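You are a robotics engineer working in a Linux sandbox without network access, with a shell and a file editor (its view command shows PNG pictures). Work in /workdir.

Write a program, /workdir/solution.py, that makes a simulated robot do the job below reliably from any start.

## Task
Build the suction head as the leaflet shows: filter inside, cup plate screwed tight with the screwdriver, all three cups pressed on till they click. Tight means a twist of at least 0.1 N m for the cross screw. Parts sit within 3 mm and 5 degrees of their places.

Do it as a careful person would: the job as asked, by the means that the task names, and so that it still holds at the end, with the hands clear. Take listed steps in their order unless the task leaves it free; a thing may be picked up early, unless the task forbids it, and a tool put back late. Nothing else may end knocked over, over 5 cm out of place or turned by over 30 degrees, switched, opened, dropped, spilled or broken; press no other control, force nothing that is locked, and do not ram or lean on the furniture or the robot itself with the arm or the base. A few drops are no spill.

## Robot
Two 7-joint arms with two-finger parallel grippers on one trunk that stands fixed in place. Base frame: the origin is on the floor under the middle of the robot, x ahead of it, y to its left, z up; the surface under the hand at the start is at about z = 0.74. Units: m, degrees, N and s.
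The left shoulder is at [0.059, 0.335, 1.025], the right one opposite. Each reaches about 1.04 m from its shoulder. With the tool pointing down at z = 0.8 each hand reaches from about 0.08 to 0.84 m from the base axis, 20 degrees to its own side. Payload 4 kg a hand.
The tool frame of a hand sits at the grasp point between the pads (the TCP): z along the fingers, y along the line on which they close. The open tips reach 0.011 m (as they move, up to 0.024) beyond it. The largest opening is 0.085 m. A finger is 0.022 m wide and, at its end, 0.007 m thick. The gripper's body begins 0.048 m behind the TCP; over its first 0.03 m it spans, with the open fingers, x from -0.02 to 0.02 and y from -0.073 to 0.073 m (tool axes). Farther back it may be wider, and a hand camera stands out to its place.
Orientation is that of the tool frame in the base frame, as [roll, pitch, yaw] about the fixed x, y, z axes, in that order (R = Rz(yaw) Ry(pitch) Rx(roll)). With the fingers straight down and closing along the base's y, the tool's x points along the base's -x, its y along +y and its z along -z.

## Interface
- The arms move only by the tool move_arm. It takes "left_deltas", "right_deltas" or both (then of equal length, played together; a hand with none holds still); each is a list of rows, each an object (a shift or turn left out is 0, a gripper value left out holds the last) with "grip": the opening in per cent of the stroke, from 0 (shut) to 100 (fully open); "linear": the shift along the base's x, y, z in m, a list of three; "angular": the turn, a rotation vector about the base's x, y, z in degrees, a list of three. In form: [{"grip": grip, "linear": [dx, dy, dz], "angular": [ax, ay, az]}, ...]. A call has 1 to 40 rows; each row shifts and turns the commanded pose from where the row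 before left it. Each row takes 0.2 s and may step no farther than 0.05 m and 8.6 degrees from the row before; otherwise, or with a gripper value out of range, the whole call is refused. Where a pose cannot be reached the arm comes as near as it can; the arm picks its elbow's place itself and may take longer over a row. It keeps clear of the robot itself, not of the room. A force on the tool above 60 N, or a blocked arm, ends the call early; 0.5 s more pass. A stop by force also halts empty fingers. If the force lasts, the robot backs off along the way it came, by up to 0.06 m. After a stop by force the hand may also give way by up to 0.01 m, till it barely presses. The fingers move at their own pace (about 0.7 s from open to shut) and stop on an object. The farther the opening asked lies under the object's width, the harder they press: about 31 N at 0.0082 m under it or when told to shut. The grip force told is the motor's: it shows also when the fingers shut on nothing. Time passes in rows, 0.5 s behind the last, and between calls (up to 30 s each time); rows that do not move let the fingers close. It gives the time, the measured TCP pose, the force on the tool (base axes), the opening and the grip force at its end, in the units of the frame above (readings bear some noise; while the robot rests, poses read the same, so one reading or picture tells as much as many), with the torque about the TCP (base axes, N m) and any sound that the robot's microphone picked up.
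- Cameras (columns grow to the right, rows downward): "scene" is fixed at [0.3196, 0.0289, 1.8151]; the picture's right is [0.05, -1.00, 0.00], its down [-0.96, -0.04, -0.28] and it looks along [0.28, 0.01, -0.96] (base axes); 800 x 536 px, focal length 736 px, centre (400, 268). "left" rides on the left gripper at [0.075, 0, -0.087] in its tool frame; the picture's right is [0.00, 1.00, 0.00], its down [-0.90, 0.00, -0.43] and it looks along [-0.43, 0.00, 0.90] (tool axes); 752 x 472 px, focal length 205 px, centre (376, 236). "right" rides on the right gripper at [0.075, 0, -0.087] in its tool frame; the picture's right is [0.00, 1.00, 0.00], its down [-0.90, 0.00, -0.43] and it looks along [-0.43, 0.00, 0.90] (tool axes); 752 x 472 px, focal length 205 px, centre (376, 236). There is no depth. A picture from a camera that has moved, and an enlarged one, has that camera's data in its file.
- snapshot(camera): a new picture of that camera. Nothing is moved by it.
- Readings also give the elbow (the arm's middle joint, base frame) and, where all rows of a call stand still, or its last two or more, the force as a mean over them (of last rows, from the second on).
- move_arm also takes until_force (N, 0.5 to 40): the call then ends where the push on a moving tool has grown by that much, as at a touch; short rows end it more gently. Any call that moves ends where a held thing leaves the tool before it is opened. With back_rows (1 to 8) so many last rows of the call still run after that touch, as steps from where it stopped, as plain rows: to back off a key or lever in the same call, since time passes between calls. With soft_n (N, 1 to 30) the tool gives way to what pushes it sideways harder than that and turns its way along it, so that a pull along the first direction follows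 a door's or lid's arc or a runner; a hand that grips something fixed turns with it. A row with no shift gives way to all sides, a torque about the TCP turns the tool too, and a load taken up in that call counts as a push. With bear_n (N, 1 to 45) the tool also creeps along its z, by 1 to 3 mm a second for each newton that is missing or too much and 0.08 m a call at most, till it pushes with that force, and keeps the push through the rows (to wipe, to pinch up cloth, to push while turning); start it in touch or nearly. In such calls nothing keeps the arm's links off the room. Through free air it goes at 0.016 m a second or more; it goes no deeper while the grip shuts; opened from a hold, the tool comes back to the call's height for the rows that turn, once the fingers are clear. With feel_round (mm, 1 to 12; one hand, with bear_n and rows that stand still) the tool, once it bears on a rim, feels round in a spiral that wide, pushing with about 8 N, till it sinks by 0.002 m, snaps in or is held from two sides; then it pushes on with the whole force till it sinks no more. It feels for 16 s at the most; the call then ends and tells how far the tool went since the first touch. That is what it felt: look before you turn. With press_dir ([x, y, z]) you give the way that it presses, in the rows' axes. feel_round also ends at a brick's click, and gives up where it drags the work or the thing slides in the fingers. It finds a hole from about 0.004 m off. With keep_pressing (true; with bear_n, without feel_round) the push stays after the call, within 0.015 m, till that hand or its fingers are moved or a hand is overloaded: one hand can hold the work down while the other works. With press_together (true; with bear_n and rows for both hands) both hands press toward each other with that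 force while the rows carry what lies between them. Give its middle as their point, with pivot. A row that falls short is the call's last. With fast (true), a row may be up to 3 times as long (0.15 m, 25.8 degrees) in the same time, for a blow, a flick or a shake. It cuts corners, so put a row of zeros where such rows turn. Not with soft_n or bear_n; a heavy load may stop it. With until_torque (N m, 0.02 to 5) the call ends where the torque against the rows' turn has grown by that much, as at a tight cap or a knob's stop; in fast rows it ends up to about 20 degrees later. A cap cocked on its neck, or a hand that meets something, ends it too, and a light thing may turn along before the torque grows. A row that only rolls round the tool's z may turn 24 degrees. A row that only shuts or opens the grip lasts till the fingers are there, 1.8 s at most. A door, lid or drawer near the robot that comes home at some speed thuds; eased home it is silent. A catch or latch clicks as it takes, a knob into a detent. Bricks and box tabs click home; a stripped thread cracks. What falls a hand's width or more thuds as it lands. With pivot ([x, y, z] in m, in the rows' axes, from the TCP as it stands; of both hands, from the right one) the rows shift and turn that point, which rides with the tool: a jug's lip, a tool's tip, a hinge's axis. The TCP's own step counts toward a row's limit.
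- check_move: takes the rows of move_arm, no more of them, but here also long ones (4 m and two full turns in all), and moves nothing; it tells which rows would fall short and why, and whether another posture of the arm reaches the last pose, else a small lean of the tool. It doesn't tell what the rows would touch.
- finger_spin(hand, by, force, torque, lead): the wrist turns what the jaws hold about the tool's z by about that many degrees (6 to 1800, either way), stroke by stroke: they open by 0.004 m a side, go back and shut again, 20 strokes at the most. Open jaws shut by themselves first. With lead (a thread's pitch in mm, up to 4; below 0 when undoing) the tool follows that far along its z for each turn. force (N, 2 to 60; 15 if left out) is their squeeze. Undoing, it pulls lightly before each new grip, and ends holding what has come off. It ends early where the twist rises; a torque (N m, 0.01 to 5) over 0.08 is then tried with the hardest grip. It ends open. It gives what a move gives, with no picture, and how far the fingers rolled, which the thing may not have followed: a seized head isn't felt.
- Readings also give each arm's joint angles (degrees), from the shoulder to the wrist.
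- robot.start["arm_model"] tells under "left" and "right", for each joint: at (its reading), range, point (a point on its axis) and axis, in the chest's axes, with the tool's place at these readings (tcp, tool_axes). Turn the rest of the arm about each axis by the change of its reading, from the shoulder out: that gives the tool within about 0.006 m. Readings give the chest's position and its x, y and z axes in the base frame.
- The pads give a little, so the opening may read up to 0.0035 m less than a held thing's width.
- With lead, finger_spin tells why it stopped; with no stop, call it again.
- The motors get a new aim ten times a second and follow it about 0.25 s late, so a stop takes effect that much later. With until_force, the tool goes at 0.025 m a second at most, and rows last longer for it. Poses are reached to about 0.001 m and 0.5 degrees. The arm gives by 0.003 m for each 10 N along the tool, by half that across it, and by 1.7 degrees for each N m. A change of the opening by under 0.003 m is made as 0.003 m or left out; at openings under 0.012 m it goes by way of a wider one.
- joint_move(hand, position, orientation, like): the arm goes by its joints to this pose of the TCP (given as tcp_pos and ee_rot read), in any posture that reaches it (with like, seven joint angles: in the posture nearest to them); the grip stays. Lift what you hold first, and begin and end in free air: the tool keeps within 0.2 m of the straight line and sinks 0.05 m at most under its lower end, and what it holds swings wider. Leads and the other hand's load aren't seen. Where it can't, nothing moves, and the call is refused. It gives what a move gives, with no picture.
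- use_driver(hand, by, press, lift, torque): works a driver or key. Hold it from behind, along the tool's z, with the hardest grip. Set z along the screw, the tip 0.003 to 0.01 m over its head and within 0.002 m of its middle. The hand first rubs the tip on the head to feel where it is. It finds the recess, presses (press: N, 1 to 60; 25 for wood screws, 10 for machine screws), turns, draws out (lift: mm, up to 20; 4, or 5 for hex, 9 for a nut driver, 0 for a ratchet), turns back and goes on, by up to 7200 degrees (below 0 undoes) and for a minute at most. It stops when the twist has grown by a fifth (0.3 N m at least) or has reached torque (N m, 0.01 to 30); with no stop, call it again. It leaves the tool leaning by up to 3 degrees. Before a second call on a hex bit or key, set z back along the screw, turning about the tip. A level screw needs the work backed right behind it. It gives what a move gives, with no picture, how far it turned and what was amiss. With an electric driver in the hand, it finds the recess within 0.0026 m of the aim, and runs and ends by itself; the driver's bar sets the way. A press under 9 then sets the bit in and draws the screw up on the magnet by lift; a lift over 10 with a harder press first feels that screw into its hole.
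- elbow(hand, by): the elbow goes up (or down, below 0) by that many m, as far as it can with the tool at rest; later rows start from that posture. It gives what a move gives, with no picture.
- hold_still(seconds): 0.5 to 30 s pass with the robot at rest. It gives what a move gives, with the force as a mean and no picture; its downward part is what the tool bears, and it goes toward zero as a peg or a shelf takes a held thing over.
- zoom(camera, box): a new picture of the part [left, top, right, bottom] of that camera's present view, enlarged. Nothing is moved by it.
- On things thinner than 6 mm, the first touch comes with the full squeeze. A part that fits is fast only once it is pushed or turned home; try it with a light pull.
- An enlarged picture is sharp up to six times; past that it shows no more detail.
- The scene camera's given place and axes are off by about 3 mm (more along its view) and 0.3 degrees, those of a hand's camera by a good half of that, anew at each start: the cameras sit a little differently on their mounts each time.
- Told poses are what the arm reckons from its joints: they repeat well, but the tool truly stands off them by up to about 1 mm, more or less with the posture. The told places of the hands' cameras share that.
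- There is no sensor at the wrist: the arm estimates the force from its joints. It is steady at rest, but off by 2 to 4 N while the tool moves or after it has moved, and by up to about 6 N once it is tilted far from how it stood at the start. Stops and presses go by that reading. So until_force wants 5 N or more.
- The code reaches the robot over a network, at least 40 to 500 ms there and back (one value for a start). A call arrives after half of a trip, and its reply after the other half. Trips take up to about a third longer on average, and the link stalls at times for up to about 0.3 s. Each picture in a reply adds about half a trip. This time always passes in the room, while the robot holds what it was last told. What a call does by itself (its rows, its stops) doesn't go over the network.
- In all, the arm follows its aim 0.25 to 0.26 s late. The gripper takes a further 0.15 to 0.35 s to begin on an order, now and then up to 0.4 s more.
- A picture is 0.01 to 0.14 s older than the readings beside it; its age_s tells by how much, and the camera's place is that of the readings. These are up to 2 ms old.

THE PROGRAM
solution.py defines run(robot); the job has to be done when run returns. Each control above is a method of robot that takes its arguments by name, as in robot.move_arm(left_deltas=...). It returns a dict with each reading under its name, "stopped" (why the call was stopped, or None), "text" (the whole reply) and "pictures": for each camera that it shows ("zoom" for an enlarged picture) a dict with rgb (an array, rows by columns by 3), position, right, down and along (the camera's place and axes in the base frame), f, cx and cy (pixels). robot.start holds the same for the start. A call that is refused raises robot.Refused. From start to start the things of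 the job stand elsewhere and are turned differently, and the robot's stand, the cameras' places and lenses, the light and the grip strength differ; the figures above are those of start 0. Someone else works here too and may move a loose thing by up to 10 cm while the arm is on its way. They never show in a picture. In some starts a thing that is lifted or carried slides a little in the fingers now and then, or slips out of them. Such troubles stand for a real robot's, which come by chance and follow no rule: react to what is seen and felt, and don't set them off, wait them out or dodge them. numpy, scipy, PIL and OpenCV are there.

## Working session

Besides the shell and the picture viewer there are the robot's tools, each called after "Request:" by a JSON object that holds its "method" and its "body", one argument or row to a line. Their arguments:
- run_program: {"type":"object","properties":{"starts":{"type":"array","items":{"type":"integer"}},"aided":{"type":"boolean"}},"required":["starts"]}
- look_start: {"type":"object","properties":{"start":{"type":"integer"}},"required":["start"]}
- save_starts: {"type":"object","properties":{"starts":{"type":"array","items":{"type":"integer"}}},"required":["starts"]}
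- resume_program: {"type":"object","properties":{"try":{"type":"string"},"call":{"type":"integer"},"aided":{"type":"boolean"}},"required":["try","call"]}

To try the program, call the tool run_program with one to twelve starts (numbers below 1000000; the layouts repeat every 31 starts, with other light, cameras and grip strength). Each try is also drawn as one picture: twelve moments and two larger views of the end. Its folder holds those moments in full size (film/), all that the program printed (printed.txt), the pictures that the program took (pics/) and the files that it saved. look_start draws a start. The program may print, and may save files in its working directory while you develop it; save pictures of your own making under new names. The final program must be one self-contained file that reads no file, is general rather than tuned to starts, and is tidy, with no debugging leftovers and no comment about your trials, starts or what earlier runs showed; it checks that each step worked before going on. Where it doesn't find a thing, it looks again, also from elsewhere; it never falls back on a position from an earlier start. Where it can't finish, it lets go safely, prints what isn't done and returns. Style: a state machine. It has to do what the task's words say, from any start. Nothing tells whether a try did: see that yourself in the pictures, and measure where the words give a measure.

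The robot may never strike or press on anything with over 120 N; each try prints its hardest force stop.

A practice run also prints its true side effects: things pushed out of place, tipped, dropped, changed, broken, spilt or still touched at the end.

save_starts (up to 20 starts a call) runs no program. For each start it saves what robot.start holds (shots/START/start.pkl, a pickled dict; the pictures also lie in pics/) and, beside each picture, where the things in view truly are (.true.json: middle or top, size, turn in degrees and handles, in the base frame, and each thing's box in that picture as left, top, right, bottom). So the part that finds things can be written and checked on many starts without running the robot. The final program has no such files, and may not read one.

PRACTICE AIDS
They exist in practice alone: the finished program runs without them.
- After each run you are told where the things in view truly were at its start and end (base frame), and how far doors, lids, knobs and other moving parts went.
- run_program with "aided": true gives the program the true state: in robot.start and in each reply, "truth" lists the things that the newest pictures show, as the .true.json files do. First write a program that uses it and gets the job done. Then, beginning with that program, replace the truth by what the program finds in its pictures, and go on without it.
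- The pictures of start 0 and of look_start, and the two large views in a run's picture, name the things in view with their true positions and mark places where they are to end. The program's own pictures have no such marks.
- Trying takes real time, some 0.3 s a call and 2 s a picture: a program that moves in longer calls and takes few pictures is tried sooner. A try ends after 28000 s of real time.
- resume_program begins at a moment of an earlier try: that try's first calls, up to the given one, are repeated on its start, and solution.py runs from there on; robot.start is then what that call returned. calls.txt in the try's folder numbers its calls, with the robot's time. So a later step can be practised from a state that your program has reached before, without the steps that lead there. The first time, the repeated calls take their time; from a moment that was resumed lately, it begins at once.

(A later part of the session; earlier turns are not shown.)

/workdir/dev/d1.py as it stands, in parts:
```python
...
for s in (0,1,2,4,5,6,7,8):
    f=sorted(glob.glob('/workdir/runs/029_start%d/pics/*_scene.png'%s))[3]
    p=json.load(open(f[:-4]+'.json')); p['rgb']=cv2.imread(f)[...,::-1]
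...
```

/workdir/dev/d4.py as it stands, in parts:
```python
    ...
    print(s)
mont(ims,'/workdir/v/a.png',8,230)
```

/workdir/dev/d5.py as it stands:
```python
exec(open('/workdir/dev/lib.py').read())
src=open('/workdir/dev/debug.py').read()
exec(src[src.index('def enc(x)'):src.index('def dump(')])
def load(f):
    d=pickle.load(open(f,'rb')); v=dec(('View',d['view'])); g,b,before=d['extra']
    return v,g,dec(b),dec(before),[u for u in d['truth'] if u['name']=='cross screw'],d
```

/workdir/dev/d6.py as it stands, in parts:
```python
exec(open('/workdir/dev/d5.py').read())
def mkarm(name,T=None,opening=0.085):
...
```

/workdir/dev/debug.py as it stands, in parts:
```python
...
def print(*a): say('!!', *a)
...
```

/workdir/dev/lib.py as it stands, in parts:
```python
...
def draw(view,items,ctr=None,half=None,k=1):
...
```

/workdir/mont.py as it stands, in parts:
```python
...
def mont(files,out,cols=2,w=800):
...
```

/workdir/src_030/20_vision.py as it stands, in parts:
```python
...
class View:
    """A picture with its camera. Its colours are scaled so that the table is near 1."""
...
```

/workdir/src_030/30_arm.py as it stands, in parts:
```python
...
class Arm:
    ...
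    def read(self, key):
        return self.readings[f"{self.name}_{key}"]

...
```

```bash
cd /workdir && cat > dev/rep.py <<'P'
import sys,glob,re
W=int(sys.argv[2]) if len(sys.argv)>2 else 150
for d in sorted(glob.glob('/workdir/runs/'+sys.argv[1]),key=lambda d:(d.split('_start')[0],int(d.split('start')[1]))):
    print('==',d.split('/')[-1]); out=[]
    for l in open(d+'/log.txt'):
        if '!!' in l:
            k=l.split('!!')[1].strip()
            m=re.match(r'lean (\w+) q([\d.]+) at \[(.*?)\] tilt (\d+)(.*?)( \| off \[(.*?)\] tilt (\d+) yaw (\S+))? cpu (\d+)',k)
            key=k
            if m:
                off=[round(float(x)) for x in m[7].split()] if m[7] else None
                k='lean %s q%s tilt %s/%s off %s'%(m[1],m[2],m[4],m[8],off); key=(m[1],tuple(round(float(x)*50) for x in m[3].split()))
            hit=[o for o in out[-4:] if o[2]==key]
            if hit and 'slipped' not in k: hit[0][1]+=1
            elif 'slipped' in k and out and 'INJECT' in out[-1][0]: pass
            else: out.append([re.match(r'\[\d+',l)[0][1:]+' '+k,1,key])
    for l,n,_ in out: print('  ',l[:W],'x%d'%n if n>1 else '')
P
python3 dev/rep.py '031*' 130 | grep -v "Not done"
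```

```text
== 031_start9
   80 INJECT filter [-0.02   0.017  0.065] 
   88 LANDED [([-0.05, 0.044, -0.048], 0)] 
   104 lean filter q0.56 tilt 2/0 off [0, 0, 1] x2
   127 INJECT filter [-0.053  0.047  0.052] 
   135 LANDED [([-0.05, 0.043, -0.048], 0)] 
   208 INJECT screw [ 0.039 -0.093 -0.012] 
   216 LANDED [([-0.116, -0.01, -0.071], 78), ([0.059, -0.091, -0.071], 78)] 
   233 lean screw q0.61 tilt 85/78 off [0, 0, 3] 
   256 INJECT screw [-0.    -0.048  0.069] 
   264 LANDED [([-0.116, -0.01, -0.071], 78), ([0.026, -0.079, -0.071], 78)] 
   281 lean screw q0.59 tilt 76/78 off [0, -1, 2] 
   304 INJECT screw [-0.088 -0.028  0.069] 
   312 LANDED [([-0.116, -0.01, -0.071], 78), ([-0.08, -0.017, -0.066], 180)] 
   328 lean screw q0.55 tilt 172/180 off [0, 0, 4] 
   335 clear_round_housing: the screw is not where it was 
   357 lean screw q0.56 tilt 179/180 off [-1, 0, 3] x11
   464 stand_screw: the fingers did not close on the screw x11
== 031_start11
   129 INJECT plate [-0.     0.068  0.064] 
   137 LANDED [([-0.019, 0.174, -0.044], 24)] 
   165 seat_plate: no plate is to be seen x11
== 031_start12
   85 INJECT filter [0.02  0.039 0.066] 
   93 LANDED [([0.032, 0.079, -0.052], 20)] 
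   109 lean filter q0.64 tilt 19/20 off [-1, 0, 0] 
   169 seat_plate: the plate slipped out of the left hand 
   173 LANDED [([0.078, 0.312, -0.06], 0)] 
   173 recover: the left hand was stopped: stopped in row 1 (left hand): the held thing left the tool; the commanded pose is now the  
   191 lean plate q0.79 tilt 0/0 off [-1, 1, 0] 
   260 INJECT screw [ 0.002 -0.09   0.053] 
   268 LANDED [([0.009, -0.097, -0.071], 78), ([0.055, -0.11, -0.071], 78)] 
   290 lean screw q0.54 tilt 84/78 off [0, 1, 5] x2
   311 stand_screw: the fingers did not close on the screw 
   358 INJECT screw [-0.016 -0.076  0.047] 
   366 LANDED [([0.009, -0.096, -0.071], 78), ([0.023, -0.046, -0.058], 180)] 
   419 lean screw q0.28 tilt 86/180 off [180, 18, -20] 
   432 lean screw q0.29 tilt 89/180 off [182, -15, -22] 
   445 lean screw q0.29 tilt 109/180 off [183, -41, -23] 
   460 lean screw q0.29 tilt 103/78 off [196, -120, 13] 
   473 lean screw q0.25 tilt 89/78 off [201, -49, -10] 
   488 lean screw q0.26 tilt 96/180 off [-30, 28, 86] 
   503 lean screw q0.26 tilt 96/78 off [196, -85, 7] 
   516 lean screw q0.25 tilt 92/78 off [196, -100, 6] 
   531 lean screw q0.09 tilt 75/180 off [54, 21, 0] 
   561 lean screw q0.23 tilt 124/78 off [-156, -132, 7] 
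   581 stand_screw: the fingers did not close on the screw 
   609 lean screw q0.40 tilt 90/78 off [0, 0, 0] 
   614 stand_screw: the screw is not where it was 
   672 lean screw q0.28 tilt 90/78 off [190, 19, -8] 
   685 lean screw q0.29 tilt 100/78 off [189, 44, -10] x2
   700 lean screw q0.29 tilt 102/78 off [190, -135, 12] 
   713 lean screw q0.25 tilt 88/78 off [190, -110, 8] 
   728 lean screw q0.29 tilt 100/78 off [191, -6, -9] 
   756 lean screw q0.24 tilt 93/78 off [190, -126, 6] 
   801 stand_screw: the left hand has no clear way 
   859 lean screw q0.29 tilt 102/78 off [189, 48, -10] x2
   874 lean screw q0.26 tilt 159/78 off [195, -147, 12] 
   904 lean screw q0.26 tilt 106/78 off [190, -10, -4] x2
   919 lean screw q0.29 tilt 103/78 off [190, 20, -10] 
   947 lean screw q0.24 tilt 83/78 off [190, -104, 7] x2
   973 lean screw q0.24 tilt 90/78 off [189, -65, 7] 
   988 lean screw q0.25 tilt 100/78 off [-28, 67, 99] 
   1001 lean screw q0.08 tilt 84/78 off [62, 71, 12] 
   1042 stand_screw: the left hand has no clear way 
   1101 lean screw q0.26 tilt 158/78 off [195, -146, 13] x2
   1129 lean screw q0.28 tilt 96/78 off [190, 17, -9] 
   1142 lean screw q0.28 tilt 110/78 off [188, 47, -9] 
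   1157 lean screw q0.25 tilt 82/78 off [189, -32, -1] 
   1170 lean screw q0.27 tilt 89/78 off [189, -12, -3] 
   1185 lean screw q0.29 tilt 104/78 off [189, 38, -10] 
   1200 lean screw q0.25 tilt 111/78 off [189, -103, 12] x2
   1226 lean screw q0.28 tilt 55/78 off [189, -67, 3] 
   1241 lean screw q0.09 tilt 78/78 off [62, 56, 12] 
   1282 stand_screw: the left hand has no clear way 
   1340 lean screw q0.28 tilt 125/78 off [191, -144, 10] 
   1355 lean screw q0.28 tilt 94/78 off [188, 59, -8] 
   1368 lean screw q0.31 tilt 104/78 off [190, 14, -9] 
   1381 lean screw q0.27 tilt 112/78 off [191, -4, -9] 
   1396 lean screw q0.26 tilt 80/78 off [190, -92, 0] 
   1409 lean screw q0.27 tilt 76/78 off [190, -60, -1] 
   1424 lean screw q0.28 tilt 106/78 off [189, 42, -9] 
   1439 lean screw q0.25 tilt 80/78 off [190, -114, 8] 
   1454 lean screw q0.09 tilt 78/78 off [62, 55, 12] 
   1467 lean screw q0.24 tilt 82/78 off [-27, 66, 100] 
   1511 stand_screw: the left hand has no clear way 
   1571 lean screw q0.27 tilt 124/78 off [191, -144, 11] x2
   1586 lean screw q0.28 tilt 80/78 off [189, 38, -8] x2
   1614 lean screw q0.25 tilt 77/78 off [194, -66, -9] 
   1627 lean screw q0.26 tilt 92/78 off [189, -26, -2] 
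   1655 lean screw q0.28 tilt 105/78 off [189, 50, -10] 
   1670 lean screw q0.24 tilt 92/78 off [190, -116, 7] x2
   1685 lean screw q0.28 tilt 92/78 off [191, -4, -9] 
   1699 lean screw q0.04 tilt 66/78 off [72, 57, 0] 
   1758 stand_screw: the left hand has no clear way 
   1818 lean screw q0.28 tilt 91/78 off [189, 45, -9] 
   1831 lean screw q0.28 tilt 92/78 off [188, 60, -8] 
   1844 lean screw q0.29 tilt 111/78 off [190, 13, -11] 
   1859 lean screw q0.28 tilt 100/78 off [191, -93, -2] 
   1874 lean screw q0.28 tilt 82/78 off [191, -4, -7] x2
   1889 lean screw q0.24 tilt 110/78 off [190, -114, 10] 
   1902 lean screw q0.29 tilt 103/78 off [190, -135, 12] 
   1928 lean screw q0.27 tilt 89/78 off [190, -60, 0] 
   1943 lean screw q0.08 tilt 81/78 off [62, 55, 12] 
   1956 lean screw q0.26 tilt 98/78 off [-26, 66, 99] 
   2000 stand_screw: the left hand has no clear way 
   2059 lean screw q0.26 tilt 86/78 off [189, -30, -3] 
   2074 lean screw q0.29 tilt 111/78 off [190, 14, -10] 
   2089 lean screw q0.24 tilt 91/78 off [195, -63, -11] 
   2102 lean screw q0.28 tilt 105/78 off [190, -135, 12] 
   2115 lean screw q0.25 tilt 84/78 off [189, -90, 7] 
   2130 lean screw q0.30 tilt 96/78 off [189, 45, -10] x2
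   2144 lean screw q0.04 tilt 158/78 off [73, 53, -2] 
   2170 lean screw q0.25 tilt 113/78 off [-26, 66, 97] 
   2185 lean screw q0.25 tilt 83/78 off [190, -118, 7] 
   2200 lean screw q0.29 tilt 87/78 off [191, -4, -7] 
   2241 stand_screw: the left hand has no clear way 
== 031_start14
   79 INJECT filter [-0.001  0.     0.083] 
   87 LANDED [([0.083, 0.193, -0.056], 0)] 
   103 lean filter q0.63 tilt 0/0 off [0, 0, 0] 
   125 INJECT filter [0.03  0.071 0.063] 
   133 LANDED [([0.053, 0.17, -0.056], 180)] 
   149 lean filter q0.59 tilt 0/180 off [0, 0, 1] 
   235 clear_round_housing: the screw slipped out of the right hand 
   242 LANDED [] 
   258 lean screw q0.56 tilt 83/None off None 
   280 clear_round_housing: the fingers did not close on the screw x2
   302 lean screw q0.56 tilt 83/None off None x2
   372 INJECT plate [-0.057  0.2    0.079] 
   380 LANDED [] x2
   396 lean plate q0.77 tilt 0/None off None 
   417 INJECT plate [-0.017  0.082  0.064] 
   453 seat_plate: no plate is to be seen x10
== 031_start15
   80 INJECT filter [-0.001  0.     0.069] 
   88 LANDED [([-0.01, 0.01, 0.019], 0)] 
   105 lean filter q0.62 tilt 1/0 off [1, 0, 0] 
   120 lean cup q0.66 tilt 75/76 off [1, -1, 0] x2
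   194 INJECT plate [0.    0.    0.071] 
   202 LANDED [([-0.044, 0.126, -0.055], 7)] 
   234 lean plate q0.71 tilt 7/7 off [1, 0, 1] 
   253 INJECT plate [-0.018  0.073  0.061] 
   261 LANDED [([0.005, 0.124, -0.055], 7)] 
   278 lean cup q0.66 tilt 75/76 off [1, -1, 0] x2
   293 lean plate q0.71 tilt 7/7 off [1, 0, 1] 
   358 stand_screw: the screw is not where it was 
   402 lean screw q0.50 tilt 84/78 off [0, 0, 1] 
   425 INJECT screw [0.002 0.078 0.055] 
   433 LANDED [([0.062, 0.134, -0.071], 77), ([0.017, 0.19, -0.071], 78)] 
   458 lean cup q0.65 tilt 75/76 off [0, -1, 0] x2
   473 lean screw q0.54 tilt 75/78 off [0, 0, 0] 
   496 INJECT screw [0.065 0.137 0.016] 
   504 LANDED [([0.092, 0.118, -0.071], 77), ([0.017, 0.19, -0.071], 78)] 
   544 lean screw q0.51 tilt 75/77 off [1, 0, 0] 
   598 INJECT screw [-0.205  0.001  0.071] 
   606 LANDED [([0.092, 0.118, -0.071], 77), ([-0.155, 0.032, -0.071], 78)] 
   629 lean cup q0.65 tilt 75/76 off [1, -1, 0] x2
   644 lean screw q0.49 tilt 87/78 off [0, 0, 0] 
   711 INJECT screw [-0.014  0.049  0.068] 
   719 LANDED [([-0.021, 0.029, 0.012], 78), ([-0.155, 0.032, -0.071], 78)] 
   757 lean screw q0.58 tilt 82/78 off [0, 0, 2] 
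   949 INJECT screwdriver [-0.12  -0.263 -0.016] 
   957 LANDED [] x2
   973 lean cup q0.65 tilt 75/76 off [1, -1, 0] x2
   986 lean screwdriver q0.49 tilt 86/0 off [0, -1, -2] 
   1027 INJECT screwdriver [-0.076  0.005  0.163] 
   1066 lean screwdriver q0.43 tilt 87/65 off [2, -4, -3] 
   1104 take_driver: the fingers did not close on the screwdriver x4
   1137 lean cup q0.63 tilt 75/76 off [1, -1, 1] x5
   1150 lean screwdriver q0.44 tilt 87/65 off [4, -1, -2] x5
   1414 take_driver: the screwdriver slipped out of the right hand 
   1421 LANDED [] 
   1483 take_driver: the fingers did not close on the screwdriver x5
   1516 lean cup q0.65 tilt 75/76 off [1, -1, 0] x5
   1529 lean screwdriver q0.43 tilt 87/65 off [4, -1, -2] x5
== 031_start16
   88 INJECT filter [0.002 0.124 0.006] 
   96 LANDED [([0.001, 0.145, -0.056], 0)] 
   112 lean filter q0.63 tilt 1/0 off [-1, 0, 1] 
   207 INJECT plate [-0.001 -0.     0.077] 
   215 LANDED [([-0.015, 0.002, 0.015], 0)] 
   231 lean plate q0.76 tilt 0/0 off [0, 0, 2] 
   305 INJECT screw [ 0.005 -0.08   0.057] 
   313 LANDED [([0.047, -0.106, -0.071], 77), ([-0.169, 0.03, -0.071], 78)] 
   339 lean screw q0.58 tilt 80/77 off [0, 0, 4] 
   405 stand_screw: the fingers did not close on the screw x6
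   436 lean screw q0.57 tilt 79/77 off [-1, 0, 4] x2
   539 lean screw q0.59 tilt 80/78 off [-1, 0, 4] x2
   641 lean screw q0.56 tilt 86/78 off [-1, 0, 3] x2
   711 INJECT screw [-0.012 -0.044  0.067] 
   719 LANDED [([0.003, -0.069, -0.067], 44), ([0.0, -0.035, 0.009], 0)] 
   741 lean screw q0.41 tilt 44/44 off [0, 0, 2] 
   746 stand_screw: there is no way to take the screw 
   812 lean screw q0.28 tilt 59/0 off [-13, 50, 24] 
   827 lean screw q0.10 tilt 82/44 off [413, -319, -5] 
   883 lean screw q0.12 tilt 75/44 off [-61, -144, 5] 
   896 lean screw q0.13 tilt 117/44 off [-41, -177, 1] 
   911 lean screw q0.26 tilt 93/0 off [19, 43, 24] x2
   980 lean screw q0.26 tilt 130/44 off [16, -284, 2] 
   1024 lean screw q0.12 tilt 151/0 off [201, 571, -65] 
   1037 lean screw q0.01 tilt 155/0 off [209, 611, -88] 
   1050 lean screw q0.20 tilt 156/0 off [180, 371, -66] 
   1064 lean screw q0.19 tilt 102/44 off [-66, 81, -4] 
   1077 lean screw q0.29 tilt 82/0 off [-14, 50, 20] 
   1122 lean screw q0.18 tilt 105/44 off [-67, 34, -2] 
   1136 lean screw q0.20 tilt 67/44 off [-70, 47, 7] 
   1149 lean screw q0.26 tilt 82/0 off [-19, 30, 22] 
   1149 stand_screw: no screw is to be seen 
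   1175 lean screw q0.41 tilt 47/44 off [0, 1, 3] 
   1180 stand_screw: there is no way to take the screw 
== 031_start17
   133 INJECT screw [ 0.052  0.104 -0.015] 
   141 LANDED [([0.093, 0.117, -0.071], 78), ([0.062, -0.356, -0.071], 78)] 
   159 lean screw q0.54 tilt 79/78 off [0, 1, 1] 
   183 INJECT cup [-0.044 -0.08  -0.006] 
   191 LANDED [([0.128, -0.088, -0.057], 0), ([-0.033, -0.087, -0.057], 0), ([0.082, -0.212, -0.045], 0)] 
   206 lean cup q0.72 tilt 0/0 off [0, 0, 0] x2
   228 INJECT cup [-0.062 -0.079 -0.005] 
   236 LANDED [([0.128, -0.088, -0.057], 0), ([-0.034, -0.086, -0.057], 0), ([0.082, -0.212, -0.045], 0)] 
   277 INJECT plate [0.001 0.001 0.079] 
   285 LANDED [([0.044, 0.09, -0.054], 4)] 
   301 lean plate q0.76 tilt 4/4 off [1, 0, 1] 
   323 INJECT plate [0.003 0.004 0.066] 
   331 LANDED [([0.078, 0.053, -0.021], 41)] 
   358 seat_plate: no plate is to be seen x10
== 031_start18
   148 INJECT plate [-0.018  0.084  0.053] 
   156 LANDED [([-0.028, 0.136, -0.057], 4)] 
   172 lean plate q0.79 tilt 5/4 off [0, -1, 1] 
   194 INJECT plate [-0.001 -0.001  0.079] 
   202 LANDED [([-0.045, 0.105, -0.036], 41)] 
   231 seat_plate: no plate is to be seen x10
```

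```bash
cd /workdir && cat > /tmp/a.py <<'P'
exec(open('/workdir/dev/d5.py').read())
ims=[]
for s,c in ((11,140),(14,430),(17,334),(18,205),(12,370),(16,722),(15,1036),(9,470)):
    d='/workdir/runs/031_start%d/'%s
    calls=[l.split() for l in open(d+'calls.txt')]
    fs=sorted(glob.glob(d+'pics/*_scene.png'),key=lambda f:int(f.split('/')[-1].split('_')[0]))
    f=[f for f in fs if int(f.split('/')[-1].split('_')[0])>=c][0]
    j=json.load(open(f[:-3]+'json')); j['rgb']=cv2.imread(f)[...,::-1]
    v=View(j,150); h=np.array([float(x) for x in open(d+'log.txt').read().split('housing [')[1].split(']')[0].split()])
    im=draw(v,[],h-0.05*Z,0.22 if s==15 else 0.16,480); cv2.putText(im,str(s),(5,25),0,0.8,(0,255,255),2); ims.append(im)
mont(ims,'/workdir/v/a.png',4,480)
P
python3 /tmp/a.py; grep -n -B6 "no clear way" runs/031_start12/log.txt | head -16 | cut -c1-200; grep -E "see\(scene\) plate" runs/031_start1[1478]/log.txt | cut -c1-140 | awk '!s[substr($0,1,18) substr($0,index($0,"at"),16)]++' | head -20
```

```text
191-[796 1521s]    check_move: left hand would fall short: row 24, 25, 26, 27, 28 (row 24: joint 4 at its end (1 is at the shoulder); short by 0.01 m and 1.0 degrees; no clear posture reaches
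192-[797 1521s]    check_move: left hand would fall short: row 27, 28, 29 (row 27: joint 4 at its end (1 is at the shoulder); short by 0.016 m and 0.0 degrees; no clear posture reaches the la
193-[798 1521s]    check_move: left hand would fall short: row 19, 20 (row 19: joint 4 at its end (1 is at the shoulder); short by 0.031 m and 5.0 degrees; no clear posture reaches the last p
194-[799 1521s]    check_move: left hand would fall short: row 19, 20 (row 19: joint 4 at its end (1 is at the shoulder); short by 0.031 m and 5.0 degrees; no clear posture reaches the last p
195-[800 1521s]    check_move: left hand would fall short: row 23, 24, 25, 26, 27 (row 23: joint 4 at its end (1 is at the shoulder); short by 0.012 m and 2.0 degrees; no clear posture reache
196-[801 1521s]    check_move: left hand would fall short: row 22, 23, 24 (row 22: joint 4 at its end (1 is at the shoulder); short by 0.018 m and 0.0 degrees; no clear posture reaches the la
197:[801 1521s] !! stand_screw: the left hand has no clear way
--
250-[1037 2047s]    check_move: left hand would fall short: row 25, 26, 27, 28, 29 (row 25: joint 4 at its end (1 is at the shoulder); short by 0.011 m and 1.0 degrees; no clear posture reache
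251-[1038 2047s]    check_move: left hand would fall short: row 29, 30, 31 (row 29: joint 4 at its end (1 is at the shoulder); short by 0.017 m and 0.0 degrees; no clear posture reaches the la
252-[1039 2047s]    check_move: left hand would fall short: row 19, 20 (row 19: joint 4 at its end (1 is at the shoulder); short by 0.031 m and 5.0 degrees; no clear posture reaches the last p
253-[1040 2047s]    check_move: left hand would fall short: row 19, 20 (row 19: joint 4 at its end (1 is at the shoulder); short by 0.031 m and 5.0 degrees; no clear posture reaches the last p
254-[1041 2047s]    check_move: left hand would fall short: row 23, 24, 25, 26, 27 (row 23: joint 4 at its end (1 is at the shoulder); short by 0.013 m and 2.0 degrees; no clear posture reache
255-[1042 2047s]    check_move: left hand would fall short: row 22, 23, 24 (row 22: joint 4 at its end (1 is at the shoulder); short by 0.018 m and 0.0 degrees; no clear posture reaches the la
256:[1042 2047s] !! stand_screw: the left hand has no clear way
--
runs/031_start11/log.txt:[53 62s]   see(scene) plate q0.75 at [0.5869 0.3328 0.755 ] tilt 0 yaw -112.0 | off [ 1.9 -0.2  0. ] tilt 0 yaw -11
runs/031_start11/log.txt:[140 187s]   see(scene) plate q0.19 at [0.5828 0.2646 0.755 ] tilt 0 yaw -147.4 | off [  1.8  -0.4 -16. ] tilt 24 y
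runs/031_start11/log.txt:[174 234s]   see(scene) plate q0.20 at [0.5829 0.2646 0.755 ] tilt 0 yaw -147.4 | off [  1.9  -0.4 -16. ] tilt 24 y
runs/031_start14/log.txt:[53 84s]   see(scene) plate q0.76 at [0.5175 0.4439 0.755 ] tilt 0 yaw 173.1 | off [-1.5 -0.1  0. ] tilt 0 yaw 173.
runs/031_start14/log.txt:[383 714s]   see(scene) plate q0.77 at [0.5517 0.3841 0.755 ] tilt 0 yaw -176.5
runs/031_start14/log.txt:[428 812s]   see(scene) plate q0.19 at [0.5978 0.2576 0.755 ] tilt 0 yaw 145.2
runs/031_start17/log.txt:[53 58s]   see(scene) plate q0.65 at [0.7196 0.4139 0.755 ] tilt 0 yaw 39.2 | off [-1.4  0.9  0. ] tilt 0 yaw 39.0
runs/031_start17/log.txt:[288 448s]   see(scene) plate q0.64 at [0.6472 0.1806 0.755 ] tilt 0 yaw -67.0 | off [ 3.2  0.6 -6. ] tilt 4 yaw -6
runs/031_start17/log.txt:[334 534s]   see(scene) plate q0.16 at [0.6962 0.1397 0.755 ] tilt 0 yaw 61.5 | off [ 18.2  -3.3 -39. ] tilt 41 yaw
runs/031_start17/log.txt:[367 579s]   see(scene) plate q0.15 at [0.6957 0.1399 0.755 ] tilt 0 yaw 61.0 | off [ 17.7  -3.1 -39. ] tilt 41 yaw
runs/031_start18/log.txt:[53 71s]   see(scene) plate q0.76 at [0.5599 0.3292 0.755 ] tilt 0 yaw 104.6 | off [-0.1  0.2  0. ] tilt 0 yaw 105.
runs/031_start18/log.txt:[159 247s]   see(scene) plate q0.63 at [0.5735 0.2267 0.755 ] tilt 0 yaw -165.4 | off [ 1.5 -0.3 -3. ] tilt 4 yaw -
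runs/031_start18/log.txt:[205 344s]   see(scene) plate q0.19 at [0.539 0.142 0.755] tilt 0 yaw -31.8 | off [-16. -54. -24.] tilt 41 yaw -114
```

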